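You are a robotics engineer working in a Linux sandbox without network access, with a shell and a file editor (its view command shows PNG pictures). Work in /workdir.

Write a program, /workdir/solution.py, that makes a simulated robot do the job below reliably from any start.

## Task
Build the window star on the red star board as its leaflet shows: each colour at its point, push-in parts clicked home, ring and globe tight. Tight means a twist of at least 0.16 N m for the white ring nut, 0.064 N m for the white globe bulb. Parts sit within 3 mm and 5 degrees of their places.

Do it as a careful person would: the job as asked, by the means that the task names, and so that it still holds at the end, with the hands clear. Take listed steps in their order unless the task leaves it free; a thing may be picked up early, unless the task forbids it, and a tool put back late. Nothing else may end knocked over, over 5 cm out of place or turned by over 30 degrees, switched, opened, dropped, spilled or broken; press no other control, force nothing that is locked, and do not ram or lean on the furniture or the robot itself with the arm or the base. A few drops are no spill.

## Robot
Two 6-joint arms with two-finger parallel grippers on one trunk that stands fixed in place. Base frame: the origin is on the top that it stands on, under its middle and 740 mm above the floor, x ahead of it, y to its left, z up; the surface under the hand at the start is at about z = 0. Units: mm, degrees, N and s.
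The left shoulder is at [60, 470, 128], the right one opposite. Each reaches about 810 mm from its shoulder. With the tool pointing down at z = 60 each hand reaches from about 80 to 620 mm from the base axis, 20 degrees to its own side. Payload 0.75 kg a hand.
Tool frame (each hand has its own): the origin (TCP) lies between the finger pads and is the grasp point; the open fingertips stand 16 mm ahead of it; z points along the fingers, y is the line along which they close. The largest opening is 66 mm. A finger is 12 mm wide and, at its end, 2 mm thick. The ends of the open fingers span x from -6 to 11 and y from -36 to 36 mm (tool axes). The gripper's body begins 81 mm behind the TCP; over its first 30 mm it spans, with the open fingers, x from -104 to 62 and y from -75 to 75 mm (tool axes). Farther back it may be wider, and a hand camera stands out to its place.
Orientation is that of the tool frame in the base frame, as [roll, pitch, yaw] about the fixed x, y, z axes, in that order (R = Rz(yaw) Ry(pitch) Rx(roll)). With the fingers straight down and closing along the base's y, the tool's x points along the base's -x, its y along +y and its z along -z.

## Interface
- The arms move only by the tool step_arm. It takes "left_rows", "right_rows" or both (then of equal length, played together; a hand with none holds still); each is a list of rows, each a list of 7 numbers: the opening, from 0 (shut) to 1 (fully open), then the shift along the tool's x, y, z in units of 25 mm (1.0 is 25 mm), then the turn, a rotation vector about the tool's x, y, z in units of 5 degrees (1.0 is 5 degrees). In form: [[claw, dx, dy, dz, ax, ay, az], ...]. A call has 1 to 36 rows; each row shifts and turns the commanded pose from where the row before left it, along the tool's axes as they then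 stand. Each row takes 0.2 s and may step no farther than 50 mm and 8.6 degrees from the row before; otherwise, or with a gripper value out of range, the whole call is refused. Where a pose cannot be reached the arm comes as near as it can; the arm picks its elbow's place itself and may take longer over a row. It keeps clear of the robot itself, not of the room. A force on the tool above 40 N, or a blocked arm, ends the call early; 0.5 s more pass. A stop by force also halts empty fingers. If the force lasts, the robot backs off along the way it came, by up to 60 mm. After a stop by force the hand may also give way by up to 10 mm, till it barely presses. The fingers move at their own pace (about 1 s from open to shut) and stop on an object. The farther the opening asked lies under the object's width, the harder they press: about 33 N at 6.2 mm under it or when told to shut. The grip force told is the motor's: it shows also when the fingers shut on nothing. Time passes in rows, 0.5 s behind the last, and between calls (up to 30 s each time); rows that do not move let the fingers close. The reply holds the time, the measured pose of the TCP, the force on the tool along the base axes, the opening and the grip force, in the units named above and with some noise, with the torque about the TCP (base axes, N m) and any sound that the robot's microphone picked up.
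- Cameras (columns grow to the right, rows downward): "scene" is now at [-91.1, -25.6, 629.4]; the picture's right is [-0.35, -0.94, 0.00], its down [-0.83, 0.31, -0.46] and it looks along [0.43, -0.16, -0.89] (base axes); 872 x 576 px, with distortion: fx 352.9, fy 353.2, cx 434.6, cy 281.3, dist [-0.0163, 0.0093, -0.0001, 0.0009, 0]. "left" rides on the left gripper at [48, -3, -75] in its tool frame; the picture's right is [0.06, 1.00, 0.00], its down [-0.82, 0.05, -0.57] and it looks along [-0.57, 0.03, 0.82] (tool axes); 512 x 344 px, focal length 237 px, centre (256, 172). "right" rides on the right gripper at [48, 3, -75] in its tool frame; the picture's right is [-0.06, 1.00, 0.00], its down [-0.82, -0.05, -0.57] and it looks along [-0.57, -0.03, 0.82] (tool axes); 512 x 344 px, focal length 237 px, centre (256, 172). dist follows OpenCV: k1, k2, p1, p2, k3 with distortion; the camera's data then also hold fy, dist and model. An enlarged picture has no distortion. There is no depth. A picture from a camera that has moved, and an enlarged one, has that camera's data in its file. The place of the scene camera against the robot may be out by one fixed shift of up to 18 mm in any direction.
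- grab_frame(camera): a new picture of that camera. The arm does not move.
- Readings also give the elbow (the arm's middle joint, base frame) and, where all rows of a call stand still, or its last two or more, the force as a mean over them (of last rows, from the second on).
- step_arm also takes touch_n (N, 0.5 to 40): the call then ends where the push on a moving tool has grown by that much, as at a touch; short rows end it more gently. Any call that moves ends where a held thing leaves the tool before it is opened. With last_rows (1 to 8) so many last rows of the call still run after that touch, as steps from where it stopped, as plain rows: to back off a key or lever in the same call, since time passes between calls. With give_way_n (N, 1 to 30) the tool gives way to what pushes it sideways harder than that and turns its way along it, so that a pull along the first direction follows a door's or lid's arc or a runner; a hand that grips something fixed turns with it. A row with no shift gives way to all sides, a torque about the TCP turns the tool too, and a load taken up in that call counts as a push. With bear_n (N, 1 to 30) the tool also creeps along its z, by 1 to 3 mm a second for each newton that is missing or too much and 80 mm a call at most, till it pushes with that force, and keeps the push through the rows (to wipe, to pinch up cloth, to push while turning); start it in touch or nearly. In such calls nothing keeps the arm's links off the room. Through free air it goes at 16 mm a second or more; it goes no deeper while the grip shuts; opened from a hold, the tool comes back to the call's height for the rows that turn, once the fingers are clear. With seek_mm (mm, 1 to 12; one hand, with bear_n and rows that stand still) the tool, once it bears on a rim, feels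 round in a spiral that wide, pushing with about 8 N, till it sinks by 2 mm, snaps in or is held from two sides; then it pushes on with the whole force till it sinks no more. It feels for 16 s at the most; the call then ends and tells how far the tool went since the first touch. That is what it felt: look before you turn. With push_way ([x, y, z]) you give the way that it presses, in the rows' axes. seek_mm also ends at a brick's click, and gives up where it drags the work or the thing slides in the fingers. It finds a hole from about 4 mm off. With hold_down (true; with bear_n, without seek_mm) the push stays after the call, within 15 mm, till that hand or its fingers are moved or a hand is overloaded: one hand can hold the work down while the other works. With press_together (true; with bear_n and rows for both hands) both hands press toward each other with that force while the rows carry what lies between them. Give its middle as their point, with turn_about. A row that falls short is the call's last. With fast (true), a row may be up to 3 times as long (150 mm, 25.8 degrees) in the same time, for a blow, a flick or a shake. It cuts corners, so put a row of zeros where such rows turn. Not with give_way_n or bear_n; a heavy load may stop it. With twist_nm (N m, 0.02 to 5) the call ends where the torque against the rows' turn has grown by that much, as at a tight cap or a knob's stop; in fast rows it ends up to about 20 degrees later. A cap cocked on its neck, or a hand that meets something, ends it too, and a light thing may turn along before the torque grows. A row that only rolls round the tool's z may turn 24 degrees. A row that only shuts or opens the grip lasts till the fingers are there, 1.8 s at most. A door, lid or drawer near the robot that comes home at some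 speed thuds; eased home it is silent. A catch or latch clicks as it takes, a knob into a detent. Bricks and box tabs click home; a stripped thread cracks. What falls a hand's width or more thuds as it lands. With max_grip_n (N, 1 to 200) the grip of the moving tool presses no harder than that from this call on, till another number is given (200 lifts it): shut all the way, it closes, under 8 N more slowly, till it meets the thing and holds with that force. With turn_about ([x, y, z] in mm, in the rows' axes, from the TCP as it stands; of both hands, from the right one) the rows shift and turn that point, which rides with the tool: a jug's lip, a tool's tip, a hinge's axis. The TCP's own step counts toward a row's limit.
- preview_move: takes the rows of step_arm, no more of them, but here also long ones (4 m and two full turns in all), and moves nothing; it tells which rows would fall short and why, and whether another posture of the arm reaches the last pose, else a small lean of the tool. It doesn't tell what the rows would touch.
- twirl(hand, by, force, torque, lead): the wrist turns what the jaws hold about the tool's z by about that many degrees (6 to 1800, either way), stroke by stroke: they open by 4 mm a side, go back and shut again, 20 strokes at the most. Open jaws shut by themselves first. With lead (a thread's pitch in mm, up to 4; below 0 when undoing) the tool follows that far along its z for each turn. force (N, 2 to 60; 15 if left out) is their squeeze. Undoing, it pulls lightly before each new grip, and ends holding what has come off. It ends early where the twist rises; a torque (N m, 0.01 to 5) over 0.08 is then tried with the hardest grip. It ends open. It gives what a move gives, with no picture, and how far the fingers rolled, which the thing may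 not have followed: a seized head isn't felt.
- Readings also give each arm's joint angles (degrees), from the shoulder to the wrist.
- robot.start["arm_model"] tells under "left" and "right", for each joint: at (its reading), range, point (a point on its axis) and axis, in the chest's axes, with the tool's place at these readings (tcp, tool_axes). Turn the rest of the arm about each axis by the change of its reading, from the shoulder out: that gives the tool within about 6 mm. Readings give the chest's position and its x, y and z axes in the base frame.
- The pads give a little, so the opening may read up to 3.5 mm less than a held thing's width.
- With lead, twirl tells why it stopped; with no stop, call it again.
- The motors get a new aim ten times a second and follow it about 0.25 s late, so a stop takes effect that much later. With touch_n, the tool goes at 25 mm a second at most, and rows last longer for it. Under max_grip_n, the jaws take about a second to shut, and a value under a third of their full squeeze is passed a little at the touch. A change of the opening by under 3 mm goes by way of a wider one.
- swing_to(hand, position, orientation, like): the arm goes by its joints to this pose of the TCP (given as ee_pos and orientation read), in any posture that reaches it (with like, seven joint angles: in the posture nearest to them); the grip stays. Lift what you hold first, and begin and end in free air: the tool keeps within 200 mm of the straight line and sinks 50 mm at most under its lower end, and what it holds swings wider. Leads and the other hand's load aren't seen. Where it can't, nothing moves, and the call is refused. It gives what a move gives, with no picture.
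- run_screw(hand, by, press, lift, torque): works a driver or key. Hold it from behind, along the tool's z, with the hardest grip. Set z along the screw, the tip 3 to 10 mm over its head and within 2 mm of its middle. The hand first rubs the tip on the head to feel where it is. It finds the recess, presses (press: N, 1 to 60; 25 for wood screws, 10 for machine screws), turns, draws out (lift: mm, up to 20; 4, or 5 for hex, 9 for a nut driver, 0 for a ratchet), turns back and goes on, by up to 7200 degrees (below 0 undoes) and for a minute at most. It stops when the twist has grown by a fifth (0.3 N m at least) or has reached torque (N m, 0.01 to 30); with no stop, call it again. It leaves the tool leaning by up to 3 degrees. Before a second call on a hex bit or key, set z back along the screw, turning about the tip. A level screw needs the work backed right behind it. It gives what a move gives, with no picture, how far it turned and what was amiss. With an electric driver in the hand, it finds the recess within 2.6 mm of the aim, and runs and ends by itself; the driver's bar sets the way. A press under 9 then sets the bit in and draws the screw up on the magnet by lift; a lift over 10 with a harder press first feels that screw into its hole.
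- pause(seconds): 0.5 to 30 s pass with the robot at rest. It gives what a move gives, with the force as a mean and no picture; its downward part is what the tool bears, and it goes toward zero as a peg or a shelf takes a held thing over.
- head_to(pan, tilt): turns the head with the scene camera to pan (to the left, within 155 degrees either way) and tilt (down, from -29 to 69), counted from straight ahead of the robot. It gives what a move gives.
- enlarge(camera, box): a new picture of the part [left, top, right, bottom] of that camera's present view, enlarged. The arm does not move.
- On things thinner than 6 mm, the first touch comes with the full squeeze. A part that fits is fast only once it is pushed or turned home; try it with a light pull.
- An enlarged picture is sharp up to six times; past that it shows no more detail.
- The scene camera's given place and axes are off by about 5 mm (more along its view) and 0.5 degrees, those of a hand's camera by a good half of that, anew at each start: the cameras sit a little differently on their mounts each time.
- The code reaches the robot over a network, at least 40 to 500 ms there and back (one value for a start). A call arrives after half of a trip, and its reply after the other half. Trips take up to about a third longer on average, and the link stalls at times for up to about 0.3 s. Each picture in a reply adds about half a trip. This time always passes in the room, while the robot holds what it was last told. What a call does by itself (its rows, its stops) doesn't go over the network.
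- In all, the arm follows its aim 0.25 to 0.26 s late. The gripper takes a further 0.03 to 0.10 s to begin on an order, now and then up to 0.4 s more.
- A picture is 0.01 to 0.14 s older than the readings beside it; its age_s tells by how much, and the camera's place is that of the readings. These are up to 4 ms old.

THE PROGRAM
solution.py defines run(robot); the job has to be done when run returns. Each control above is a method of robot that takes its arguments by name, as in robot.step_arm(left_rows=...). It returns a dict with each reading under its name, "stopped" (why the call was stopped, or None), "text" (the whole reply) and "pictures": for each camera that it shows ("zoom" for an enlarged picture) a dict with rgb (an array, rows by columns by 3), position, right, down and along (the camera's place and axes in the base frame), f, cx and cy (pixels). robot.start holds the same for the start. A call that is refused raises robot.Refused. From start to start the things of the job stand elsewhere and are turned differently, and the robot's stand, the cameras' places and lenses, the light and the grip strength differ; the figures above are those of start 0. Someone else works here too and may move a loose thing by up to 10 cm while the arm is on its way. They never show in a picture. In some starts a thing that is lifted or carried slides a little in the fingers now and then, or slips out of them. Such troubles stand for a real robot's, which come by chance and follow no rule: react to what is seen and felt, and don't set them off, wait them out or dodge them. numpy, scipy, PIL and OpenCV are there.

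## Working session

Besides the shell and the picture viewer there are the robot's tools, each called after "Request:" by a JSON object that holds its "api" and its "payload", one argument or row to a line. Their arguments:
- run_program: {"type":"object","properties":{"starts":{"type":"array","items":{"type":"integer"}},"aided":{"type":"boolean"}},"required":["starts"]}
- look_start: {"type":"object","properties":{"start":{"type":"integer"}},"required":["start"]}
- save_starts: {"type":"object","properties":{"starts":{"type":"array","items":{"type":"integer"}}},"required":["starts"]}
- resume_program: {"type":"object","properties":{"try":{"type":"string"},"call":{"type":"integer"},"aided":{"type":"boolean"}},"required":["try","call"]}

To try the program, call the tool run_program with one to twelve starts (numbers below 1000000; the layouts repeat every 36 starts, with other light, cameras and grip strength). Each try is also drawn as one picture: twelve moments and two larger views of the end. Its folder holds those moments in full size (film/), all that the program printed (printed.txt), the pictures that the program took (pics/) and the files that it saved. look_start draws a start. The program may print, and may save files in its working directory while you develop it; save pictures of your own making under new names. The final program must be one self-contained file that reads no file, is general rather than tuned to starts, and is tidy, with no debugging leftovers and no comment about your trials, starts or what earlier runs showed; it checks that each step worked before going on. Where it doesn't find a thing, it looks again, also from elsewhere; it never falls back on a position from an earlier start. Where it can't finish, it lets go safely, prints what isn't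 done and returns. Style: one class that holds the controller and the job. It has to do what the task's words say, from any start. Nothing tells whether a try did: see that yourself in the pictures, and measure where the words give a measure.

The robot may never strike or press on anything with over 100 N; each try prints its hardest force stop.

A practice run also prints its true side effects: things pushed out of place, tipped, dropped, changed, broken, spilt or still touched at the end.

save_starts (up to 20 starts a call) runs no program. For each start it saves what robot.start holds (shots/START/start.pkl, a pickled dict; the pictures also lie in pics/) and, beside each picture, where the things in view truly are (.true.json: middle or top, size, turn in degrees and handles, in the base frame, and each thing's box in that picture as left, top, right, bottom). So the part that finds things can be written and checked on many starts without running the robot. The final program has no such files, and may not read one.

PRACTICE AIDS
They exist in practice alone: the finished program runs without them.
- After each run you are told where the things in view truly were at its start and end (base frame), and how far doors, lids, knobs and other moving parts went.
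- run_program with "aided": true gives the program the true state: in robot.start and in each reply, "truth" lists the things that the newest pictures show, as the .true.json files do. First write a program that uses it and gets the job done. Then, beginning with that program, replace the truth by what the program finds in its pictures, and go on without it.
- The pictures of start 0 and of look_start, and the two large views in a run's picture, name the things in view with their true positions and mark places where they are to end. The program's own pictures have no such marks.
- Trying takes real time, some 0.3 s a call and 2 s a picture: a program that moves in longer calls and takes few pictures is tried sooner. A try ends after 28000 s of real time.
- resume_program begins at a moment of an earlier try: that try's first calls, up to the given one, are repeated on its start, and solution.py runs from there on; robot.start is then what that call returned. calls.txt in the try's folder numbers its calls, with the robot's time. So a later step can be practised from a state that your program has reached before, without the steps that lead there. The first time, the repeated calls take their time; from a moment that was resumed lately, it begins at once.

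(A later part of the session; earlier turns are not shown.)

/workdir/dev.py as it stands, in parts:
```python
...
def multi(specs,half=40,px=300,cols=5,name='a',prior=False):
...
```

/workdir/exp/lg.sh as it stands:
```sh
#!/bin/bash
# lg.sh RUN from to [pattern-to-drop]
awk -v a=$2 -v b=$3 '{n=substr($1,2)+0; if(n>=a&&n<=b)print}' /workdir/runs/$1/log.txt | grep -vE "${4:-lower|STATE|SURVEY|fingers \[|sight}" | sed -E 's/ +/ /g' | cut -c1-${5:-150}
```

Request:
{"api": "run_program", "payload": {
  "starts": [108,109,110,111,112,113,114,115,116,117,118,119]
}}

```text
start 108: the program ran to its end; ended at 1067 s after 826 calls; force stops 0; side effects: none; picture: runs/033_start108/film.png
truly, at the start (base frame, mm): gold star middle [404.0, 210.0, 19.0], turned -90.0 degrees; silver reflector cup middle [231.0, -189.0, 15.0], turned -25.0 degrees; silver reflector cup middle [390.0, -572.0, 7.0], turned -136.0 degrees; silver reflector cup middle [280.0, -388.0, 18.0], turned 171.0 degrees; silver reflector cup middle [440.0, -501.0, 18.0], turned 31.0 degrees; silver reflector cup middle [405.0, -255.0, 18.0], turned -90.0 degrees; glass fuse middle [229.0, -128.0, 3.0], turned 103.0 degrees; white lamp holder middle [269.0, -330.0, 36.0], turned -119.0 degrees; white ring nut middle [356.0, -464.0, 17.0], turned -138.0 degrees; white globe bulb middle [313.0, -259.0, 41.0], turned -29.0 degrees; green lamp sleeve middle [194.0, -370.0, 20.0], turned -174.0 degrees; yellow push-in bulb middle [206.0, -521.0, 27.0], turned -13.0 degrees; green lamp sleeve middle [467.0, -284.0, 31.0], turned 113.0 degrees; red push-in bulb middle [514.0, -562.0, 27.0], turned 42.0 degrees; green lamp sleeve middle [298.0, -517.0, 31.0], turned 31.0 degrees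; blue push-in bulb middle [384.0, -403.0, 38.0], turned 119.0 degrees
truly, at the end (base frame, mm): gold star middle [377.0, -75.0, 45.0], turned -19.0 degrees; silver reflector cup middle [394.0, -153.0, 48.0], turned 89.0 degrees; silver reflector cup middle [314.0, -126.0, 48.0], turned -147.0 degrees; silver reflector cup middle [397.0, -16.0, 48.0], turned -142.0 degrees; silver reflector cup middle [316.0, -41.0, 48.0], turned 176.0 degrees; silver reflector cup middle [445.0, -86.0, 48.0], turned -126.0 degrees; white lamp holder middle [373.0, -85.0, 48.0], turned -110.0 degrees; white ring nut middle [373.0, -85.0, 59.0], turned -149.0 degrees; white globe bulb middle [373.0, -85.0, 87.0], turned 125.0 degrees; green lamp sleeve middle [315.0, -42.0, 43.0], turned -154.0 degrees; yellow push-in bulb middle [445.0, -86.0, 78.0], turned -86.0 degrees; green lamp sleeve middle [445.0, -86.0, 43.0], turned -20.0 degrees; red push-in bulb middle [396.0, -17.0, 78.0], turned 137.0 degrees; green lamp sleeve middle [314.0, -126.0, 43.0], turned 90.0 degrees; blue push-in bulb middle [315.0, -42.0, 78.0], turned 166.0 degrees; green lamp sleeve middle [394.0, -154.0, 43.0], turned -167.0 degrees

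start 109: the program ran to its end; ended at 1054 s after 817 calls; force stops 0; side effects: none; picture: runs/033_start109/film.png
truly, at the start (base frame, mm): gold star middle [404.0, 210.0, 19.0], turned -90.0 degrees; silver reflector cup middle [201.0, -40.0, 7.0], turned 83.0 degrees; silver reflector cup middle [346.0, -247.0, 18.0], turned 118.0 degrees; silver reflector cup middle [335.0, -399.0, 18.0], turned -90.0 degrees; silver reflector cup middle [267.0, -249.0, 18.0], turned 124.0 degrees; silver reflector cup middle [405.0, -255.0, 18.0], turned -90.0 degrees; glass fuse middle [262.0, 178.0, 14.0], turned 142.0 degrees; white lamp holder middle [496.0, -556.0, 25.0], turned 98.0 degrees; white ring nut middle [427.0, -322.0, 17.0], turned -153.0 degrees; white globe bulb middle [450.0, -488.0, 41.0], turned 59.0 degrees; green lamp sleeve middle [221.0, -438.0, 20.0], turned 32.0 degrees; yellow push-in bulb middle [334.0, -509.0, 38.0], turned -87.0 degrees; green lamp sleeve middle [180.0, -279.0, 20.0], turned 80.0 degrees; red push-in bulb middle [436.0, -406.0, 38.0], turned -123.0 degrees; green lamp sleeve middle [215.0, -137.0, 20.0], turned 51.0 degrees; blue push-in bulb middle [268.0, -353.0, 38.0], turned 66.0 degrees
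truly, at the end (base frame, mm): gold star middle [376.0, -96.0, 45.0], turned -163.0 degrees; silver reflector cup middle [397.0, -16.0, 48.0], turned 83.0 degrees; silver reflector cup middle [316.0, -41.0, 48.0], turned -135.0 degrees; silver reflector cup middle [395.0, -153.0, 48.0], turned 4.0 degrees; silver reflector cup middle [314.0, -125.0, 48.0], turned 100.0 degrees; silver reflector cup middle [446.0, -86.0, 48.0], turned -126.0 degrees; white lamp holder middle [373.0, -85.0, 48.0], turned 36.0 degrees; white ring nut middle [373.0, -85.0, 59.0], turned -161.0 degrees; white globe bulb middle [373.0, -85.0, 87.0], turned -147.0 degrees; green lamp sleeve middle [394.0, -154.0, 43.0], turned 55.0 degrees; yellow push-in bulb middle [445.0, -86.0, 78.0], turned -27.0 degrees; green lamp sleeve middle [316.0, -41.0, 43.0], turned 79.0 degrees; red push-in bulb middle [397.0, -17.0, 78.0], turned -88.0 degrees; green lamp sleeve middle [445.0, -86.0, 43.0], turned 26.0 degrees; blue push-in bulb middle [316.0, -41.0, 78.0], turned 101.0 degrees; green lamp sleeve middle [314.0, -126.0, 43.0], turned -118.0 degrees

start 110: the program ran to its end; ended at 1147 s after 814 calls; force stops 0; side effects: none; picture: runs/033_start110/film.png
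truly, at the start (base frame, mm): gold star middle [389.0, 194.0, 19.0], turned -80.0 degrees; silver reflector cup middle [267.0, -398.0, 18.0], turned 180.0 degrees; silver reflector cup middle [199.0, -285.0, 7.0], turned -73.0 degrees; silver reflector cup middle [487.0, -564.0, 7.0], turned 27.0 degrees; silver reflector cup middle [181.0, -410.0, 7.0], turned 148.0 degrees; silver reflector cup middle [430.0, -244.0, 18.0], turned 70.0 degrees; glass fuse middle [184.0, -161.0, 3.0], turned 98.0 degrees; white lamp holder middle [262.0, -473.0, 36.0], turned 163.0 degrees; white ring nut middle [367.0, -334.0, 17.0], turned -15.0 degrees; white globe bulb middle [294.0, -576.0, 30.0], turned -159.0 degrees; green lamp sleeve middle [321.0, -266.0, 31.0], turned -11.0 degrees; yellow push-in bulb middle [451.0, -301.0, 38.0], turned -92.0 degrees; green lamp sleeve middle [317.0, -477.0, 31.0], turned -163.0 degrees; red push-in bulb middle [226.0, -203.0, 27.0], turned -170.0 degrees; green lamp sleeve middle [282.0, -337.0, 31.0], turned 135.0 degrees; blue push-in bulb middle [516.0, -365.0, 38.0], turned 139.0 degrees
truly, at the end (base frame, mm): gold star middle [377.0, -96.0, 45.0], turned -163.0 degrees; silver reflector cup middle [316.0, -41.0, 48.0], turned -26.0 degrees; silver reflector cup middle [397.0, -16.0, 48.0], turned 131.0 degrees; silver reflector cup middle [314.0, -126.0, 48.0], turned -22.0 degrees; silver reflector cup middle [395.0, -153.0, 48.0], turned -130.0 degrees; silver reflector cup middle [446.0, -85.0, 48.0], turned -14.0 degrees; white lamp holder middle [373.0, -85.0, 48.0], turned -151.0 degrees; white ring nut middle [373.0, -85.0, 59.0], turned -23.0 degrees; white globe bulb middle [373.0, -85.0, 87.0], turned -148.0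 degrees; green lamp sleeve middle [445.0, -86.0, 43.0], turned -11.0 degrees; yellow push-in bulb middle [445.0, -86.0, 78.0], turned -68.0 degrees; green lamp sleeve middle [394.0, -153.0, 43.0], turned -128.0 degrees; red push-in bulb middle [396.0, -16.0, 78.0], turned -170.0 degrees; green lamp sleeve middle [396.0, -16.0, 43.0], turned 159.0 degrees; blue push-in bulb middle [315.0, -41.0, 78.0], turned -161.0 degrees; green lamp sleeve middle [314.0, -126.0, 43.0], turned -35.0 degrees

start 111: the program ran to its end; ended at 1146 s after 917 calls; force stops 0; side effects: none; picture: runs/033_start111/film.png
truly, at the start (base frame, mm): gold star middle [404.0, 210.0, 19.0], turned -90.0 degrees; silver reflector cup middle [230.0, -522.0, 14.0], turned -166.0 degrees; silver reflector cup middle [211.0, -191.0, 7.0], turned 142.0 degrees; silver reflector cup middle [309.0, -526.0, 18.0], turned 26.0 degrees; silver reflector cup middle [209.0, -322.0, 7.0], turned -77.0 degrees; silver reflector cup middle [299.0, -430.0, 18.0], turned 8.0 degrees; glass fuse middle [213.0, 25.0, 3.0], turned 44.0 degrees; white lamp holder middle [335.0, -365.0, 36.0], turned -29.0 degrees; white ring nut middle [109.0, -299.0, 6.0], turned 102.0 degrees; white globe bulb middle [508.0, -422.0, 41.0], turned 75.0 degrees; green lamp sleeve middle [393.0, -332.0, 31.0], turned 118.0 degrees; yellow push-in bulb middle [268.0, -374.0, 38.0], turned -119.0 degrees; green lamp sleeve middle [327.0, -289.0, 31.0], turned -173.0 degrees; red push-in bulb middle [495.0, -512.0, 38.0], turned -153.0 degrees; green lamp sleeve middle [217.0, -252.0, 20.0], turned -58.0 degrees; blue push-in bulb middle [430.0, -241.0, 38.0], turned 79.0 degrees
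truly, at the end (base frame, mm): gold star middle [377.0, -96.0, 45.0], turned -163.0 degrees; silver reflector cup middle [394.0, -154.0, 48.0], turned 112.0 degrees; silver reflector cup middle [445.0, -86.0, 48.0], turned -63.0 degrees; silver reflector cup middle [314.0, -125.0, 48.0], turned 73.0 degrees; silver reflector cup middle [397.0, -17.0, 48.0], turned 139.0 degrees; silver reflector cup middle [316.0, -41.0, 48.0], turned 0.0 degrees; white lamp holder middle [373.0, -85.0, 48.0], turned -9.0 degrees; white ring nut middle [373.0, -85.0, 59.0], turned -36.0 degrees; white globe bulb middle [373.0, -85.0, 87.0], turned -58.0 degrees; green lamp sleeve middle [314.0, -126.0, 43.0], turned 153.0 degrees; yellow push-in bulb middle [445.0, -86.0, 78.0], turned -106.0 degrees; green lamp sleeve middle [445.0, -86.0, 43.0], turned -175.0 degrees; red push-in bulb middle [397.0, -17.0, 78.0], turned -164.0 degrees; green lamp sleeve middle [316.0, -42.0, 43.0], turned -58.0 degrees; blue push-in bulb middle [316.0, -42.0, 78.0], turned 102.0 degrees; green lamp sleeve middle [397.0, -17.0, 43.0], turned 136.0 degrees

start 112: the program ran to its end; ended at 1060 s after 856 calls; force stops 0; side effects: none; picture: runs/033_start112/film.png
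truly, at the start (base frame, mm): gold star middle [404.0, 210.0, 19.0], turned -90.0 degrees; silver reflector cup middle [388.0, -246.0, 18.0], turned 37.0 degrees; silver reflector cup middle [416.0, -320.0, 18.0], turned 177.0 degrees; silver reflector cup middle [198.0, -412.0, 7.0], turned 61.0 degrees; silver reflector cup middle [326.0, -406.0, 18.0], turned -25.0 degrees; silver reflector cup middle [245.0, -263.0, 18.0], turned 123.0 degrees; glass fuse middle [197.0, 5.0, 3.0], turned 2.0 degrees; white lamp holder middle [386.0, -422.0, 36.0], turned -4.0 degrees; white ring nut middle [322.0, -565.0, 6.0], turned 148.0 degrees; white globe bulb middle [321.0, -488.0, 41.0], turned -3.0 degrees; green lamp sleeve middle [199.0, -118.0, 20.0], turned 114.0 degrees; yellow push-in bulb middle [469.0, -406.0, 38.0], turned -32.0 degrees; green lamp sleeve middle [190.0, -237.0, 20.0], turned 54.0 degrees; red push-in bulb middle [489.0, -261.0, 40.0], turned -90.0 degrees; green lamp sleeve middle [325.0, -250.0, 31.0], turned -135.0 degrees; blue push-in bulb middle [478.0, -533.0, 38.0], turned 38.0 degrees
truly, at the end (base frame, mm): gold star middle [376.0, -96.0, 45.0], turned -164.0 degrees; silver reflector cup middle [446.0, -86.0, 48.0], turned 0.0 degrees; silver reflector cup middle [316.0, -41.0, 48.0], turned -64.0 degrees; silver reflector cup middle [394.0, -153.0, 48.0], turned 144.0 degrees; silver reflector cup middle [314.0, -126.0, 48.0], turned -36.0 degrees; silver reflector cup middle [397.0, -17.0, 48.0], turned 158.0 degrees; white lamp holder middle [373.0, -85.0, 48.0], turned 29.0 degrees; white ring nut middle [373.0, -85.0, 59.0], turned 104.0 degrees; white globe bulb middle [373.0, -85.0, 87.0], turned -124.0 degrees;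 green lamp sleeve middle [397.0, -17.0, 43.0], turned 100.0 degrees; yellow push-in bulb middle [445.0, -86.0, 78.0], turned 15.0 degrees; green lamp sleeve middle [316.0, -41.0, 43.0], turned 41.0 degrees; red push-in bulb middle [397.0, -17.0, 78.0], turned -125.0 degrees; green lamp sleeve middle [445.0, -86.0, 43.0], turned -145.0 degrees; blue push-in bulb middle [316.0, -41.0, 78.0], turned 97.0 degrees; green lamp sleeve middle [314.0, -126.0, 43.0], turned 11.0 degrees

start 113: the program ran to its end; ended at 1504 s after 943 calls; force stops 0; side effects: none; picture: runs/033_start113/film.png
truly, at the start (base frame, mm): gold star middle [368.0, 248.0, 19.0], turned -90.0 degrees; silver reflector cup middle [247.0, -555.0, 7.0], turned -1.0 degrees; silver reflector cup middle [287.0, -469.0, 18.0], turned 51.0 degrees; silver reflector cup middle [335.0, -543.0, 14.0], turned -104.0 degrees; silver reflector cup middle [184.0, -408.0, 7.0], turned -61.0 degrees; silver reflector cup middle [202.0, -314.0, 7.0], turned 78.0 degrees; glass fuse middle [513.0, 99.0, 14.0], turned 75.0 degrees; white lamp holder middle [376.0, -322.0, 36.0], turned 44.0 degrees; white ring nut middle [327.0, -397.0, 17.0], turned -76.0 degrees; white globe bulb middle [356.0, -251.0, 41.0], turned 40.0 degrees; green lamp sleeve middle [283.0, -307.0, 31.0], turned 101.0 degrees; yellow push-in bulb middle [401.0, -545.0, 27.0], turned -74.0 degrees; green lamp sleeve middle [456.0, -274.0, 31.0], turned -102.0 degrees; red push-in bulb middle [187.0, -189.0, 27.0], turned 67.0 degrees; green lamp sleeve middle [202.0, -139.0, 20.0], turned -17.0 degrees; blue push-in bulb middle [532.0, -447.0, 22.0], turned 72.0 degrees
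truly, at the end (base frame, mm): gold star middle [363.0, -78.0, 45.0], turned 53.0 degrees; silver reflector cup middle [316.0, -41.0, 48.0], turned 94.0 degrees; silver reflector cup middle [396.0, -16.0, 48.0], turned 157.0 degrees; silver reflector cup middle [314.0, -126.0, 48.0], turned -157.0 degrees; silver reflector cup middle [395.0, -154.0, 48.0], turned 21.0 degrees; silver reflector cup middle [445.0, -86.0, 48.0], turned -147.0 degrees; white lamp holder middle [373.0, -85.0, 48.0], turned 15.0 degrees; white ring nut middle [373.0, -85.0, 59.0], turned -59.0 degrees; white globe bulb middle [373.0, -85.0, 87.0], turned -145.0 degrees; green lamp sleeve middle [314.0, -126.0, 43.0], turned 124.0 degrees; yellow push-in bulb middle [445.0, -86.0, 78.0], turned -16.0 degrees; green lamp sleeve middle [445.0, -86.0, 43.0], turned -92.0 degrees; red push-in bulb middle [396.0, -17.0, 78.0], turned 54.0 degrees; green lamp sleeve middle [396.0, -17.0, 43.0], turned -30.0 degrees; blue push-in bulb middle [315.0, -42.0, 78.0], turned -6.0 degrees; green lamp sleeve middle [394.0, -154.0, 43.0], turned 139.0 degrees

start 114: the program ran to its end; ended at 1160 s after 857 calls; force stops 0; side effects: none; picture: runs/033_start114/film.png
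truly, at the start (base frame, mm): gold star middle [404.0, 210.0, 19.0], turned -90.0 degrees; silver reflector cup middle [418.0, -408.0, 18.0], turned -169.0 degrees; silver reflector cup middle [384.0, -322.0, 18.0], turned -66.0 degrees; silver reflector cup middle [175.0, -366.0, 7.0], turned 122.0 degrees; silver reflector cup middle [283.0, -489.0, 18.0], turned -117.0 degrees; silver reflector cup middle [204.0, -167.0, 7.0], turned -125.0 degrees; glass fuse middle [217.0, -1.0, 3.0], turned 57.0 degrees; white lamp holder middle [365.0, -602.0, 17.0], turned -174.0 degrees; white ring nut middle [424.0, -254.0, 17.0], turned 100.0 degrees; white globe bulb middle [216.0, -292.0, 30.0], turned -143.0 degrees; green lamp sleeve middle [188.0, -426.0, 20.0], turned 31.0 degrees; yellow push-in bulb middle [505.0, -565.0, 27.0], turned 125.0 degrees; green lamp sleeve middle [379.0, -461.0, 31.0], turned 53.0 degrees; red push-in bulb middle [439.0, -351.0, 20.0], turned -136.0 degrees; green lamp sleeve middle [341.0, -246.0, 31.0], turned 172.0 degrees; blue push-in bulb middle [251.0, -367.0, 38.0], turned 173.0 degrees
truly, at the end (base frame, mm): gold star middle [377.0, -75.0, 45.0], turned -19.0 degrees; silver reflector cup middle [316.0, -42.0, 48.0], turned -28.0 degrees; silver reflector cup middle [445.0, -86.0, 48.0], turned -90.0 degrees; silver reflector cup middle [394.0, -154.0, 48.0], turned 157.0 degrees; silver reflector cup middle [314.0, -125.0, 48.0], turned -81.0 degrees; silver reflector cup middle [396.0, -18.0, 48.0], turned -112.0 degrees; white lamp holder middle [373.0, -85.0, 48.0], turned 49.0 degrees; white ring nut middle [373.0, -85.0, 59.0], turned 90.0 degrees; white globe bulb middle [373.0, -85.0, 87.0], turned -180.0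 degrees; green lamp sleeve middle [314.0, -126.0, 43.0], turned 54.0 degrees; yellow push-in bulb middle [445.0, -86.0, 78.0], turned -152.0 degrees; green lamp sleeve middle [315.0, -42.0, 43.0], turned 112.0 degrees; red push-in bulb middle [396.0, -17.0, 78.0], turned 41.0 degrees; green lamp sleeve middle [445.0, -86.0, 43.0], turned 171.0 degrees; blue push-in bulb middle [315.0, -42.0, 78.0], turned -152.0 degrees; green lamp sleeve middle [396.0, -17.0, 43.0], turned 74.0 degrees

start 115: the program ran to its end; ended at 2245 s after 1887 calls; force stops 3, the hardest at 45 N; side effects: none; picture: runs/033_start115/film.png
truly, at the start (base frame, mm): gold star middle [404.0, 210.0, 19.0], turned -90.0 degrees; silver reflector cup middle [214.0, -101.0, 7.0], turned -18.0 degrees; silver reflector cup middle [214.0, -34.0, 7.0], turned -19.0 degrees; silver reflector cup middle [239.0, -341.0, 18.0], turned -12.0 degrees; silver reflector cup middle [311.0, -263.0, 18.0], turned 135.0 degrees; silver reflector cup middle [232.0, -476.0, 16.0], turned -86.0 degrees; glass fuse middle [234.0, 78.0, 12.0], turned -171.0 degrees; white lamp holder middle [313.0, -567.0, 25.0], turned -59.0 degrees; white ring nut middle [419.0, -273.0, 17.0], turned 11.0 degrees; white globe bulb middle [508.0, -336.0, 41.0], turned 76.0 degrees; green lamp sleeve middle [333.0, -381.0, 31.0], turned -40.0 degrees; yellow push-in bulb middle [465.0, -492.0, 38.0], turned -4.0 degrees; green lamp sleeve middle [379.0, -568.0, 10.0], turned 7.0 degrees; red push-in bulb middle [412.0, -441.0, 38.0], turned -131.0 degrees; green lamp sleeve middle [247.0, -533.0, 31.0], turned 156.0 degrees; blue push-in bulb middle [181.0, -316.0, 27.0], turned 96.0 degrees
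truly, at the end (base frame, mm): gold star middle [377.0, -97.0, 45.0], turned -163.0 degrees; silver reflector cup middle [316.0, -42.0, 48.0], turned 106.0 degrees; silver reflector cup middle [396.0, -17.0, 48.0], turned 31.0 degrees; silver reflector cup middle [315.0, -127.0, 48.0], turned 2.0 degrees; silver reflector cup middle [445.0, -86.0, 48.0], turned 103.0 degrees; silver reflector cup middle [395.0, -154.0, 48.0], turned -161.0 degrees; white lamp holder middle [373.0, -85.0, 48.0], turned -72.0 degrees; white ring nut middle [373.0, -85.0, 59.0], turned 3.0 degrees; white globe bulb middle [373.0, -85.0, 87.0], turned -68.0 degrees; green lamp sleeve middle [445.0, -86.0, 43.0], turned -17.0 degrees; yellow push-in bulb middle [445.0, -86.0, 78.0], turned 5.0 degrees; green lamp sleeve middle [395.0, -154.0, 43.0], turned -167.0 degrees; red push-in bulb middle [396.0, -17.0, 78.0], turned -19.0 degrees; green lamp sleeve middle [315.0, -42.0, 43.0], turned -120.0 degrees; blue push-in bulb middle [315.0, -42.0, 79.0], turned 64.0 degrees; green lamp sleeve middle [396.0, -17.0, 43.0], turned 155.0 degrees

start 116: the program ran to its end; ended at 1002 s after 798 calls; force stops 0; side effects: none; picture: runs/033_start116/film.png
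truly, at the start (base frame, mm): gold star middle [404.0, 210.0, 19.0], turned -90.0 degrees; silver reflector cup middle [260.0, -250.0, 18.0], turned 57.0 degrees; silver reflector cup middle [180.0, -275.0, 7.0], turned 175.0 degrees; silver reflector cup middle [403.0, -545.0, 13.0], turned -20.0 degrees; silver reflector cup middle [227.0, -477.0, 13.0], turned -111.0 degrees; silver reflector cup middle [323.0, -250.0, 18.0], turned 101.0 degrees; glass fuse middle [184.0, -133.0, 3.0], turned -124.0 degrees; white lamp holder middle [360.0, -375.0, 36.0], turned 126.0 degrees; white ring nut middle [157.0, -194.0, 6.0], turned -60.0 degrees; white globe bulb middle [207.0, -544.0, 30.0], turned 110.0 degrees; green lamp sleeve middle [324.0, -559.0, 20.0], turned -22.0 degrees; yellow push-in bulb middle [252.0, -307.0, 38.0], turned -44.0 degrees; green lamp sleeve middle [520.0, -341.0, 31.0], turned 179.0 degrees; red push-in bulb middle [519.0, -272.0, 38.0], turned -45.0 degrees; green lamp sleeve middle [419.0, -318.0, 31.0], turned -133.0 degrees; blue push-in bulb middle [229.0, -359.0, 27.0], turned -73.0 degrees
truly, at the end (base frame, mm): gold star middle [377.0, -75.0, 45.0], turned -19.0 degrees; silver reflector cup middle [396.0, -16.0, 48.0], turned 69.0 degrees; silver reflector cup middle [316.0, -41.0, 48.0], turned -103.0 degrees; silver reflector cup middle [315.0, -126.0, 48.0], turned -77.0 degrees; silver reflector cup middle [395.0, -153.0, 48.0], turned 145.0 degrees; silver reflector cup middle [445.0, -84.0, 48.0], turned 65.0 degrees; white lamp holder middle [373.0, -84.0, 48.0], turned 158.0 degrees; white ring nut middle [373.0, -84.0, 59.0], turned -103.0 degrees; white globe bulb middle [373.0, -84.0, 87.0], turned 131.0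 degrees; green lamp sleeve middle [395.0, -153.0, 43.0], turned -36.0 degrees; yellow push-in bulb middle [445.0, -85.0, 78.0], turned -32.0 degrees; green lamp sleeve middle [396.0, -16.0, 43.0], turned -133.0 degrees; red push-in bulb middle [396.0, -16.0, 78.0], turned 3.0 degrees; green lamp sleeve middle [445.0, -85.0, 43.0], turned -121.0 degrees; blue push-in bulb middle [315.0, -42.0, 78.0], turned -50.0 degrees; green lamp sleeve middle [315.0, -42.0, 43.0], turned 125.0 degrees

start 117: the program ran to its end; ended at 1479 s after 907 calls; force stops 0; side effects: none; picture: runs/033_start117/film.png
truly, at the start (base frame, mm): gold star middle [330.0, 211.0, 19.0], turned 97.0 degrees; silver reflector cup middle [203.0, -136.0, 7.0], turned -125.0 degrees; silver reflector cup middle [196.0, -454.0, 7.0], turned -32.0 degrees; silver reflector cup middle [317.0, -424.0, 18.0], turned 87.0 degrees; silver reflector cup middle [217.0, -328.0, 7.0], turned 122.0 degrees; silver reflector cup middle [177.0, -208.0, 7.0], turned 59.0 degrees; glass fuse middle [178.0, -58.0, 3.0], turned 154.0 degrees; white lamp holder middle [339.0, -567.0, 25.0], turned 46.0 degrees; white ring nut middle [405.0, -327.0, 17.0], turned -90.0 degrees; white globe bulb middle [282.0, -250.0, 41.0], turned -88.0 degrees; green lamp sleeve middle [239.0, -390.0, 31.0], turned 31.0 degrees; yellow push-in bulb middle [450.0, -560.0, 27.0], turned 33.0 degrees; green lamp sleeve middle [218.0, -273.0, 20.0], turned -30.0 degrees; red push-in bulb middle [445.0, -521.0, 38.0], turned -14.0 degrees; green lamp sleeve middle [457.0, -391.0, 31.0], turned -107.0 degrees; blue push-in bulb middle [532.0, -412.0, 22.0], turned -87.0 degrees
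truly, at the end (base frame, mm): gold star middle [384.0, -86.0, 45.0], turned -91.0 degrees; silver reflector cup middle [445.0, -86.0, 48.0], turned -17.0 degrees; silver reflector cup middle [395.0, -154.0, 48.0], turned 72.0 degrees; silver reflector cup middle [314.0, -126.0, 48.0], turned 73.0 degrees; silver reflector cup middle [315.0, -42.0, 48.0], turned -109.0 degrees; silver reflector cup middle [396.0, -18.0, 48.0], turned -105.0 degrees; white lamp holder middle [373.0, -85.0, 48.0], turned 28.0 degrees; white ring nut middle [373.0, -85.0, 59.0], turned -122.0 degrees; white globe bulb middle [373.0, -85.0, 87.0], turned 125.0 degrees; green lamp sleeve middle [315.0, -42.0, 43.0], turned 65.0 degrees; yellow push-in bulb middle [445.0, -86.0, 78.0], turned 116.0 degrees; green lamp sleeve middle [445.0, -86.0, 43.0], turned -42.0 degrees; red push-in bulb middle [396.0, -17.0, 78.0], turned 45.0 degrees; green lamp sleeve middle [396.0, -17.0, 43.0], turned -72.0 degrees; blue push-in bulb middle [315.0, -42.0, 78.0], turned -115.0 degrees; green lamp sleeve middle [314.0, -126.0, 43.0], turned -17.0 degrees

start 118: the program ran to its end; ended at 1316 s after 938 calls; force stops 0; side effects: none; picture: runs/033_start118/film.png
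truly, at the start (base frame, mm): gold star middle [404.0, 210.0, 19.0], turned -90.0 degrees; silver reflector cup middle [212.0, -229.0, 7.0], turned 172.0 degrees; silver reflector cup middle [217.0, -174.0, 7.0], turned -81.0 degrees; silver reflector cup middle [180.0, -286.0, 7.0], turned 96.0 degrees; silver reflector cup middle [391.0, -339.0, 18.0], turned 143.0 degrees; silver reflector cup middle [205.0, -417.0, 7.0], turned -19.0 degrees; glass fuse middle [245.0, 19.0, 14.0], turned -123.0 degrees; white lamp holder middle [188.0, -351.0, 25.0], turned 169.0 degrees; white ring nut middle [439.0, -270.0, 17.0], turned -91.0 degrees; white globe bulb middle [402.0, -434.0, 41.0], turned -27.0 degrees; green lamp sleeve middle [404.0, -513.0, 31.0], turned 88.0 degrees; yellow push-in bulb middle [257.0, -417.0, 38.0], turned 125.0 degrees; green lamp sleeve middle [202.0, 3.0, 20.0], turned 139.0 degrees; red push-in bulb middle [354.0, -236.0, 38.0], turned -148.0 degrees; green lamp sleeve middle [332.0, -524.0, 31.0], turned 4.0 degrees; blue push-in bulb middle [392.0, -573.0, 27.0], turned 178.0 degrees
truly, at the end (base frame, mm): gold star middle [378.0, -75.0, 45.0], turned -19.0 degrees; silver reflector cup middle [396.0, -17.0, 48.0], turned -151.0 degrees; silver reflector cup middle [316.0, -41.0, 48.0], turned 50.0 degrees; silver reflector cup middle [314.0, -126.0, 48.0], turned 52.0 degrees; silver reflector cup middle [446.0, -86.0, 48.0], turned 132.0 degrees; silver reflector cup middle [395.0, -154.0, 48.0], turned 73.0 degrees; white lamp holder middle [373.0, -85.0, 48.0], turned 165.0 degrees; white ring nut middle [373.0, -85.0, 59.0], turned -98.0 degrees; white globe bulb middle [373.0, -85.0, 87.0], turned -124.0 degrees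; green lamp sleeve middle [397.0, -17.0, 43.0], turned -153.0 degrees; yellow push-in bulb middle [445.0, -86.0, 78.0], turned 149.0 degrees; green lamp sleeve middle [445.0, -86.0, 43.0], turned 104.0 degrees; red push-in bulb middle [397.0, -17.0, 78.0], turned -136.0 degrees; green lamp sleeve middle [316.0, -42.0, 43.0], turned 75.0 degrees; blue push-in bulb middle [316.0, -42.0, 78.0], turned -86.0 degrees; green lamp sleeve middle [394.0, -154.0, 43.0], turned 64.0 degrees

start 119: the program ran to its end; ended at 1188 s after 829 calls; force stops 0; side effects: none; picture: runs/033_start119/film.png
truly, at the start (base frame, mm): gold star middle [404.0, 210.0, 19.0], turned -90.0 degrees; silver reflector cup middle [195.0, -291.0, 7.0], turned 54.0 degrees; silver reflector cup middle [354.0, -292.0, 18.0], turned -84.0 degrees; silver reflector cup middle [282.0, -324.0, 18.0], turned 128.0 degrees; silver reflector cup middle [335.0, -469.0, 18.0], turned -90.0 degrees; silver reflector cup middle [326.0, -238.0, 18.0], turned 11.0 degrees; glass fuse middle [222.0, -39.0, 3.0], turned 121.0 degrees; white lamp holder middle [260.0, -500.0, 36.0], turned 95.0 degrees; white ring nut middle [439.0, -429.0, 17.0], turned -18.0 degrees; white globe bulb middle [353.0, -620.0, 30.0], turned 105.0 degrees; green lamp sleeve middle [221.0, -159.0, 20.0], turned -29.0 degrees; yellow push-in bulb middle [390.0, -367.0, 38.0], turned -33.0 degrees; green lamp sleeve middle [182.0, -96.0, 20.0], turned 64.0 degrees; red push-in bulb middle [452.0, -350.0, 38.0], turned -81.0 degrees; green lamp sleeve middle [208.0, -375.0, 20.0], turned 8.0 degrees; blue push-in bulb middle [217.0, -234.0, 27.0], turned 86.0 degrees
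truly, at the end (base frame, mm): gold star middle [377.0, -96.0, 45.0], turned -163.0 degrees; silver reflector cup middle [316.0, -41.0, 48.0], turned 148.0 degrees; silver reflector cup middle [397.0, -16.0, 48.0], turned -36.0 degrees; silver reflector cup middle [314.0, -126.0, 48.0], turned 142.0 degrees; silver reflector cup middle [395.0, -154.0, 48.0], turned 17.0 degrees; silver reflector cup middle [446.0, -86.0, 48.0], turned 142.0 degrees; white lamp holder middle [373.0, -85.0, 48.0], turned 151.0 degrees; white ring nut middle [373.0, -85.0, 59.0], turned 73.0 degrees; white globe bulb middle [373.0, -85.0, 87.0], turned -52.0 degrees; green lamp sleeve middle [445.0, -86.0, 43.0], turned -54.0 degrees; yellow push-in bulb middle [445.0, -86.0, 78.0], turned -8.0 degrees; green lamp sleeve middle [397.0, -17.0, 43.0], turned 39.0 degrees; red push-in bulb middle [397.0, -17.0, 78.0], turned -45.0 degrees; green lamp sleeve middle [316.0, -42.0, 43.0], turned 43.0 degrees; blue push-in bulb middle [316.0, -42.0, 78.0], turned 98.0 degrees; green lamp sleeve middle [314.0, -126.0, 43.0], turned 122.0 degrees
```

```bash
cd /workdir; python exp/sumlog.py 033 108 109 110 111 112 113 114 115 116 117 118 119; grep -h "END" runs/033_start*/log.txt | cut -c1-150
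```

```text
108: @12 fuse(14 t90/12/0 >) @49 fuse(0 t90/0/0) p2! | @280 star(7 t0/25/25) T:whereitwas @301 star(8 t0/25/25) p2 | END 1067s
109: @49 holder(1 t0/0/0) <thud@59> p1! | @696 globe(3 t0/25/25) T:whereitwas @712 globe(9 t74/19/55) @714 globe(11 t90/3/20 >) @736 globe(5 t70/35/35) p0 | END 1054s
110: @677 orange(1 t0/15/15) @679 orange(1 t0/15/15) p1! | END 1147s
111: @436 cup(3 t0/15/15) p23 p22 p3 | END 1146s
112: @564 cup(2 t0/15/15) p21 p2 | END 1060s
113: @13 fuse(13 t90/24/0 >) @46 fuse(0 t90/0/0) p1! | @186 sleeve(0 t0/0/0) T:whereitwas @198 sleeve(0 t0/0/0) p1! | @726 blue(17 t78/12/4 >) @754 blue(8 t86/31/55) p0! | END 1504s
114: @56 holder(21 t98/12/12 >) @80 holder(12 t98/36/62) p-0! | @241 sleeve(17 t96/14/14 >) @263 sleeve(11 t96/34/62) p0! | END 1160s
115: @19 fuse(3 t90/20/20) T:whereitwas @46 fuse(5 t90/0/0) T:whereitwas @65 fuse(5 t90/0/0) p4 again:fuse again:fuse T:doesnotclick @167 fuse(4 t90/0/0) T:whereitwas @186 fuse(5 t90/0/0) @188 fuse(2 t90/0/0) T:dropped @231 fuse(4 t90/0/0) T:onthepart @264 fuse(10 t90/0/0) p-3 again:fuse again:fuse T:doesnotclick @359 fuse(11 t90/0/0) p-4 again:fuse T:force | @424 holder(1 t0/0/0) p2! again:holder again:holder | @495 sleeve(1 t0/15/15) p1! again:sleeve again:sleeve | @565 sleeve(1 t0/15/15) p1! again:sleeve again:sleeve | @643 sleeve(0 t0/0/0) p1! again:sleeve again:sleeve | @720 sleeve(6 t0/25/25) p2! again:sleeve again:sleeve | @787 sleeve(24 t95/19/14 >) @810 sleeve(10 t96/34/62) p1! again:sleeve again:sleeve again:sleeve again:sleeve again:sleeve again:sleeve again:sleeve again:holder | @1253 cup(1 t0/0/0) p22 p1 | @1345 yellow(1 t0/15/15) p1! again:yellow <pop@1392> again:yellow <snap@1404> <pop@1413> T:force | @1416 red(2 t0/15/15) p2! again:red <pop@1462> again:red <pop@1472> | @1483 blue(2 t0/15/15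) p1! again:blue <pop@1530> again:blue <snap@1542> T:force | @1553 orange(1 t0/15/15
116: END 1002s
117: @579 cup(5 t0/25/25) p21 p1 | @695 blue(16 t74/16/4 >) @720 blue(8 t86/31/55) p1! | END 1479s
118: @217 sleeve(20 t96/14/14 >) @240 sleeve(10 t96/34/62) p-0! | @550 cup(1 t0/0/0) T:whereitwas @568 cup(1 t0/0/0) p1 | T:tobeseen @805 purple(17 t83/7/4 >) @830 purple(8 t86/31/55) p-1! | END 1316s
119: @696 globe(13 t180/35/15 >) @718 globe(5 t70/35/35) T:whereitwas @729 globe(4 t68/33/35) p-0 | END 1188s
[826 1067s] END {} {'snap': 12}
[817 1054s] END {} {'snap': 12, 'thud': 1}
[814 1147s] END {} {'snap': 12}
[917 1146s] END {} {'snap': 12}
[856 1060s] END {} {'snap': 12}
[943 1504s] END {} {'snap': 12}
[857 1160s] END {} {'snap': 12}
[1887 2245s] END {'part that popped loose': 4} {'snap': 18, 'pop': 10}
[798 1002s] END {} {'snap': 12}
[907 1479s] END {} {'snap': 12}
[938 1316s] END {} {'snap': 12}
[829 1188s] END {} {'snap': 12}
```

```bash
cd /workdir; exp/lg.sh 033_start115 15 424 'lower|STATE|SURVEY|fingers \[|sight|push|PRINT|last' 135; python - <<'E'
from dev import *
multi('033.115:00[0-9][0-9]_look 033.115:00[0-9][0-9]_held 033.115:01[0-9][0-9]_look 033.115:02[0-9][0-9]_look 033.115:02[0-9][0-9]_held 033.115:03[0-9][0-9]_look 033.115:03[0-9][0-9]_held',half=30,px=270,cols=6,prior=True)
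E
```

```text
[19 4s] PLAN fuse right 3.34 [227.78 82.13 14.21] tilts 90 20 20 open 22 rest None merit 0.85 0
[29 46s] look fuse [ 1.08 0.18 0.69 0.01 -0.06 -4.17] 0.43 
[29 46s] TROUBLE fuse the part is not where it was 
[46 55s] follow [ 1.21 -0.14 -1.21 -0.05 -0.39 -0.03] 0.96 2.06
[46 55s] PLAN fuse right 4.53 [227.59 82.07 14.21] tilts 90 0 0 open 22 rest None merit 0.84 0
[48 86s] look fuse [11.48 2.78 -0.17 0. -0.02 -1.98] -0.04 
[48 86s] TROUBLE fuse the part is not where it was 
[65 95s] follow [ 1.23 -0.14 -1.22 -0.06 -0.39 -0.03] 0.96 2.09
[65 95s] PLAN fuse right 4.74 [227.71 81.99 14.21] tilts 90 0 0 open 22 rest None merit 0.74 0
[67 123s] look fuse [ 2.76 0.81 -0.06 -0.01 0.02 -2.25] 0.9 
[78 136s] grip 5.0 [-0.76 0. 1.24 0.09 0.24 0.11] 
[82 141s] held [ 2.95 -0.13 0.3 0.02 -4.69 0.9 ] 0.45 
[109 167s] PRESSED fuse 0 4.24 0
[113 171s] look fuse [-0.39 6. 0.33 0.01 0. 2.26] 0.82 
[113 171s] AGAIN fuse 1
[122 181s] grip 5.6 [ 0.21 -0. 0.92 0.15 -0.11 0.15] 
[132 191s] AGAIN fuse 1
[141 201s] grip 4.7 [-0.01 -0. -1.4 0.54 -0.21 -0.14] 
[150 210s] TROUBLE fuse the part does not click 
[167 217s] follow [ 1.67 -0.44 -1.17 -0.05 -0.39 -0.1 ] 0.98 2.4
[167 217s] PLAN fuse right 3.9 [331.87 -72.79 26.21] tilts 90 0 0 open 22 rest None merit 1.03 0
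[169 237s] look fuse [-1.92 -1.05 -0.67 0.01 -0.01 7.05] 0.49 
[169 237s] TROUBLE fuse the part is not where it was 
[186 244s] follow [ 1.65 -0.44 -1.14 -0.05 -0.39 -0.1 ] 0.98 2.35
[186 244s] PLAN fuse right 5.44 [332. -72.73 26.21] tilts 90 0 0 open 22 rest None merit 1.02 0
[188 263s] look fuse [-3.41 -2.88 0.15 -0.04 -0. 11. ] 0.87 
[188 263s] PLAN fuse right 1.79 [328.59 -75.61 26.37] tilts 90 0 0 open 22 rest None merit 1.0 0
[190 264s] look fuse [ 0.35 0.22 -0.33 -0.01 -0. 2.27] 0.92 
[205 282s] grip 4.7 [-1.63 0. 10.13 0.37 -0.81 0.04] 
[209 284s] held [ 1.47 -0.1 -8.13 -0.03 -0.91 1.44] 0.36 
[212 286s] held [ 0.46 0. -0.26 0.09 -4.21 0.09] 0.44 
[214 289s] > step_arm {'stopped': 'stopped in row 2 (right hand): the held thing left the tool; the commanded pose is now the measured 
[214 289s] TROUBLE fuse stopped in row 2 (right hand): the held thing left the tool; the commanded pose is now the measured one 
[231 296s] follow [ 1.68 -0.56 -1.17 -0.06 -0.4 0.03] 0.98 2.39
[231 296s] PLAN fuse right 4.41 [335.31 -79.84 26.21] tilts 90 0 0 open 22 rest None merit 1.04 0
[233 315s] look fuse [-7.19 -2.44 0.26 -0.05 0. 0.13] 0.89 
[247 331s] grip 3.1 [ 0.81 0. 1.19 0.06 -0.65 0.02] 
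[247 331s] TROUBLE fuse the fingers did not close on the part 
[264 338s] follow [ 0.98 -0.61 -1.12 -0.03 -0.39 0.32] 0.98 2.15
[264 338s] PLAN fuse right 10.37 [335. -80.69 26.21] tilts 90 0 0 open 22 rest None merit 0.93 0
[266 362s] look fuse [-5.7 3.31 -0.36 0.02 0. -0.3 ] 0.81 
[276 374s] grip 4.7 [-0.17 -0. 2.79 0.09 0.06 -0.45] 
[280 376s] held [-0.28 -0.37 -0.81 0.09 12.57 0.8 ] 0.52 
[283 379s] held [ 0.27 -0. -0.27 -0.02 0.02 -0.11] 0.49 
[299 393s] PRESSED fuse 1 -3.41 0
[303 396s] look fuse [-0.52 -2.21 -0.18 -0.07 -0. 1.45] 0.38 
[303 396s] AGAIN fuse 1
[313 408s] grip 5.0 [-1.85 0. 0.22 -0.19 0.53 0.03] 
[323 418s] AGAIN fuse 1
[332 428s] grip 5.6 [ 1.91 0. 0.01 0.35 -0.1 0.01] 
[342 437s] TROUBLE fuse the part does not click 
[359 444s] follow [ 1.65 0.31 -1.13 -0.04 -0.39 -0.14] 0.96 2.39
[359 444s] PLAN fuse right 10.87 [334.36 -82.71 26.2 ] tilts 90 0 0 open 22 rest None merit 0.96 0
[361 467s] look fuse [-4.22 3.09 0.54 0.04 0. -2.78] 0.9 
[371 477s] grip 5.0 [ 2.24 -0. 0.89 0.03 0.43 -0.04] 
[375 480s] held [-1.7 -0.43 -0.27 -0. -3.76 0.09] 0.5 
[399 502s] PRESSED fuse 0 -3.59 0
[403 505s] look fuse [ 0.29 -1.35 -0.17 0. 0. -2.37] 0.96 
[403 505s] AGAIN fuse 1
[412 516s] grip 5.3 [ 1.08 -0. -0.23 0.05 -0.09 0.26] 
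[421 523s] > step_arm {'stopped': 'stopped in row 1 (right hand): the force on the tool passed its limit at 45 N (the readings are from
[421 523s] TROUBLE fuse stopped in row 1 (right hand): the force on the tool passed its limit at 45 N (the readings are from after the 
[424 526s] PLAN holder right 0.51 [ 311.08 -562.57 25. ] tilts 0 0 0 open 44 rest None merit 1.26 0
```

View /workdir/tmp/a.png

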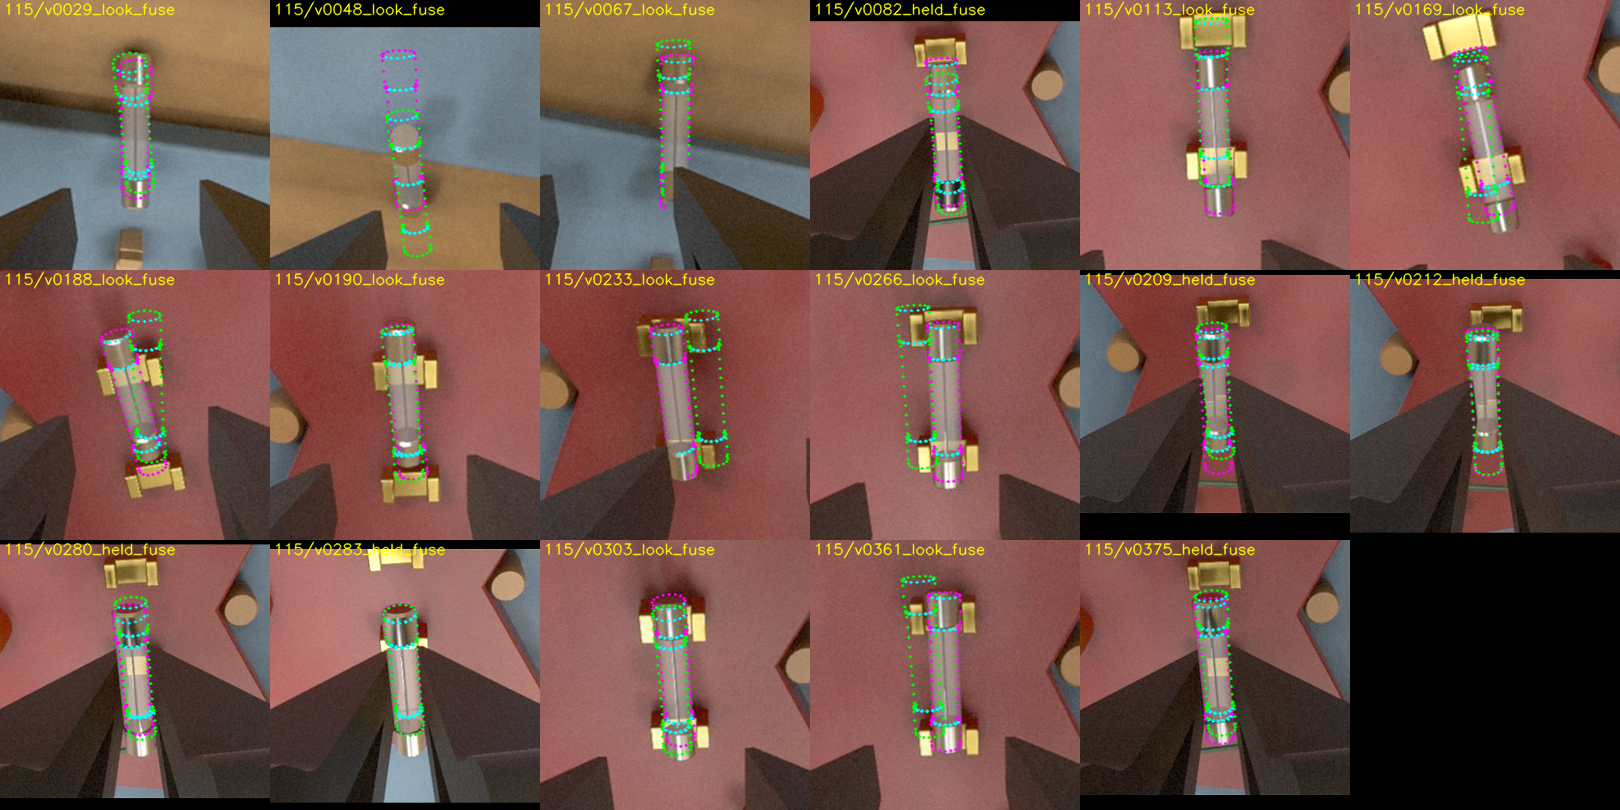

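```bash
cd /workdir
exp/lg.sh 033_start115 412 421 'lower' 90 | cut -d' ' -f1,3-; for r in "1381 1393" "1404 1413" "1452 1463"; do exp/lg.sh 033_start115 $r 'lower' 90 | cut -d' ' -f1,3-; echo; done; grep -n "STATE" runs/033_start115/log.txt | cut -d: -f2 | awk '{printf "%s %s %s; ",$1,$4,$5}'; echo; grep "STATE" runs/033_start116/log.txt | awk '{printf "%s %s; ",$1,$5}'; ls exp | tr '\n' ' '; grep -l restore exp/*.py | head -20 | tr '\n' ' '
```

```text
[412 grip 5.3 [ 1.08 -0. -0.23 0.05 -0.09 0.26] 
[413 push 0.0 [ 0.51 -0.03 -0.9 ] 2.96 
[414 push 0.0 [ 0.49 0.11 -0.9 ] 5.69 
[415 push 2.0 [ 0.51 0.07 -1. ] 4.39 
[416 push 4.0 [ 0.44 0.12 -1.08] 10.07 
[417 push 6.0 [ 0.42 0.05 -1.16] 9.8 
[418 push 10.0 [ 0.45 0.02 -1.26] 12.97 
[419 push 14.0 [ 0.63 0.05 -1.32] 20.53 
[420 push 18.0 [ 0.49 -0.33 -1.36] 21.09 
[421 > step_arm {'stopped': 'stopped in row 1 (right hand): the force on the tool pa
[421 PRINT glass fuse: stopped in row 1 (right hand): the force on the tool passed i
[421 TROUBLE fuse stopped in row 1 (right hand): the force on the tool passed its li
[1381 last [ 0.73 -0.5 0.35] 1.23
[1383 grip 14.3 [-3.32 -0.02 -4.44 -0.17 -0.44 -0.04] 
[1384 push 0.0 [ 0.02 -0.01 -0.13] 5.27 
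[1385 push 2.0 [-0.01 0.11 -0.24] 7.59 
[1386 push 4.0 [-0.01 0.11 -0.24] 9.45 
[1387 push 6.0 [-0.01 0.11 -0.34] 10.67 
[1388 push 10.0 [ 0.04 0.09 -0.45] 14.19 
[1389 push 14.0 [ 0.03 0.19 -0.56] 18.75 
[1390 push 18.0 [ 0.04 0.15 -0.64] 23.5 
[1392 > step_arm {'heard': 'pop'} 
[1393 AGAIN yellow 2

[1404 > step_arm {'heard': 'snap'} 
[1405 grip 14.9 [-2.53 0.01 -0.96 0. -0.84 -0.46] 
[1406 push 0.0 [-0.01 0.04 -0.12] 1.68 
[1407 push 2.0 [-0.01 0.14 -0.22] 5.11 
[1408 push 4.0 [-0.07 0.15 -0.31] 4.87 
[1409 push 6.0 [-0.09 0.23 -0.3 ] 5.85 
[1410 push 10.0 [ 0.03 0.25 -0.51] 10.14 
[1411 push 14.0 [ 0.03 0.35 -0.61] 17.3 
[1412 push 18.0 [ 0.01 0.33 -0.81] 19.11 
[1413 > step_arm {'stopped': 'stopped in row 1 (right hand): the force on the tool 
[1413 PRINT yellow bulb: stopped in row 1 (right hand): the force on the tool passe
[1413 TROUBLE yellow stopped in row 1 (right hand): the force on the tool passed it

[1453 grip 15.2 [ 0.17 -0.01 -1.09 -0.18 0.09 -0.17] 
[1454 push 0.0 [0. 0.1 0. ] 6.21 
[1455 push 2.0 [ 0.04 0.22 -0.09] 6.76 
[1456 push 4.0 [ 0.03 0.21 -0.09] 8.82 
[1457 push 6.0 [ 0.03 0.21 -0.19] 12.02 
[1458 push 10.0 [ 0.03 0.22 -0.29] 15.54 
[1459 push 14.0 [ 0.34 0.25 -0.47] 19.22 
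[1460 push 18.0 [-0.02 -0.56 -5.24] 22.09 
[1461 push 18.0 [ 0.09 -0.43 -5.44] 28.88 
[1462 > step_arm {'heard': 'pop'} 
[1463 > step_arm {'heard': 'snap'} 

[19 survey ; [45 survey ; [64 survey ; [166 survey ; [185 survey ; [230 survey ; [263 survey ; [358 survey ; [424 DONE fuse; [495 DONE holder; [565 DONE sleeve; [643 DONE sleeve; [720 DONE sleeve; [787 DONE sleeve; [1002 DONE sleeve; [1052 DONE star; [1139 DONE nut; [1172 DONE cup; [1204 DONE cup; [1253 DONE cup; [1312 DONE cup; [1345 DONE cup; [1416 DONE yellow; [1483 DONE red; [1553 DONE blue; [1623 DONE orange; [1692 DONE purple; [1883 DONE globe; 
[12 ; [50 fuse; [88 holder; [115 sleeve; [153 sleeve; [180 sleeve; [211 sleeve; [246 sleeve; [307 star; [383 nut; [415 cup; [450 cup; [485 cup; [525 cup; [559 cup; [587 yellow; [624 red; [655 blue; [687 orange; [714 purple; [797 globe; band.py band2.py band3.py base.py cal1.py cap.py det1.py devtail.py drop.py e1.py e10.py e11.py e12.py e13.py e14.py e2.py e3.py e4.py e5.py e6.py e6a.py e7.py e8.py e9.py f34.py f35.py fails.py fing.py fit1.py fusez.py geo1.py geo2.py gripstat.py held1.py kin.py lg.sh none.py plan1.py plan2.py pops.py prof.py prof2.py res1.py resid.py rp.py show.py snapload.py stiff.py stiff2.py sumlog.py t1.py t2.py t3.py t4.py t5.py t6.py t7.py wrap.py exp/devtail.py exp/e10.py exp/e11.py exp/res1.py exp/t1.py exp/t2.py exp/t3.py exp/t4.py exp/t5.py exp/t6.py 
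```

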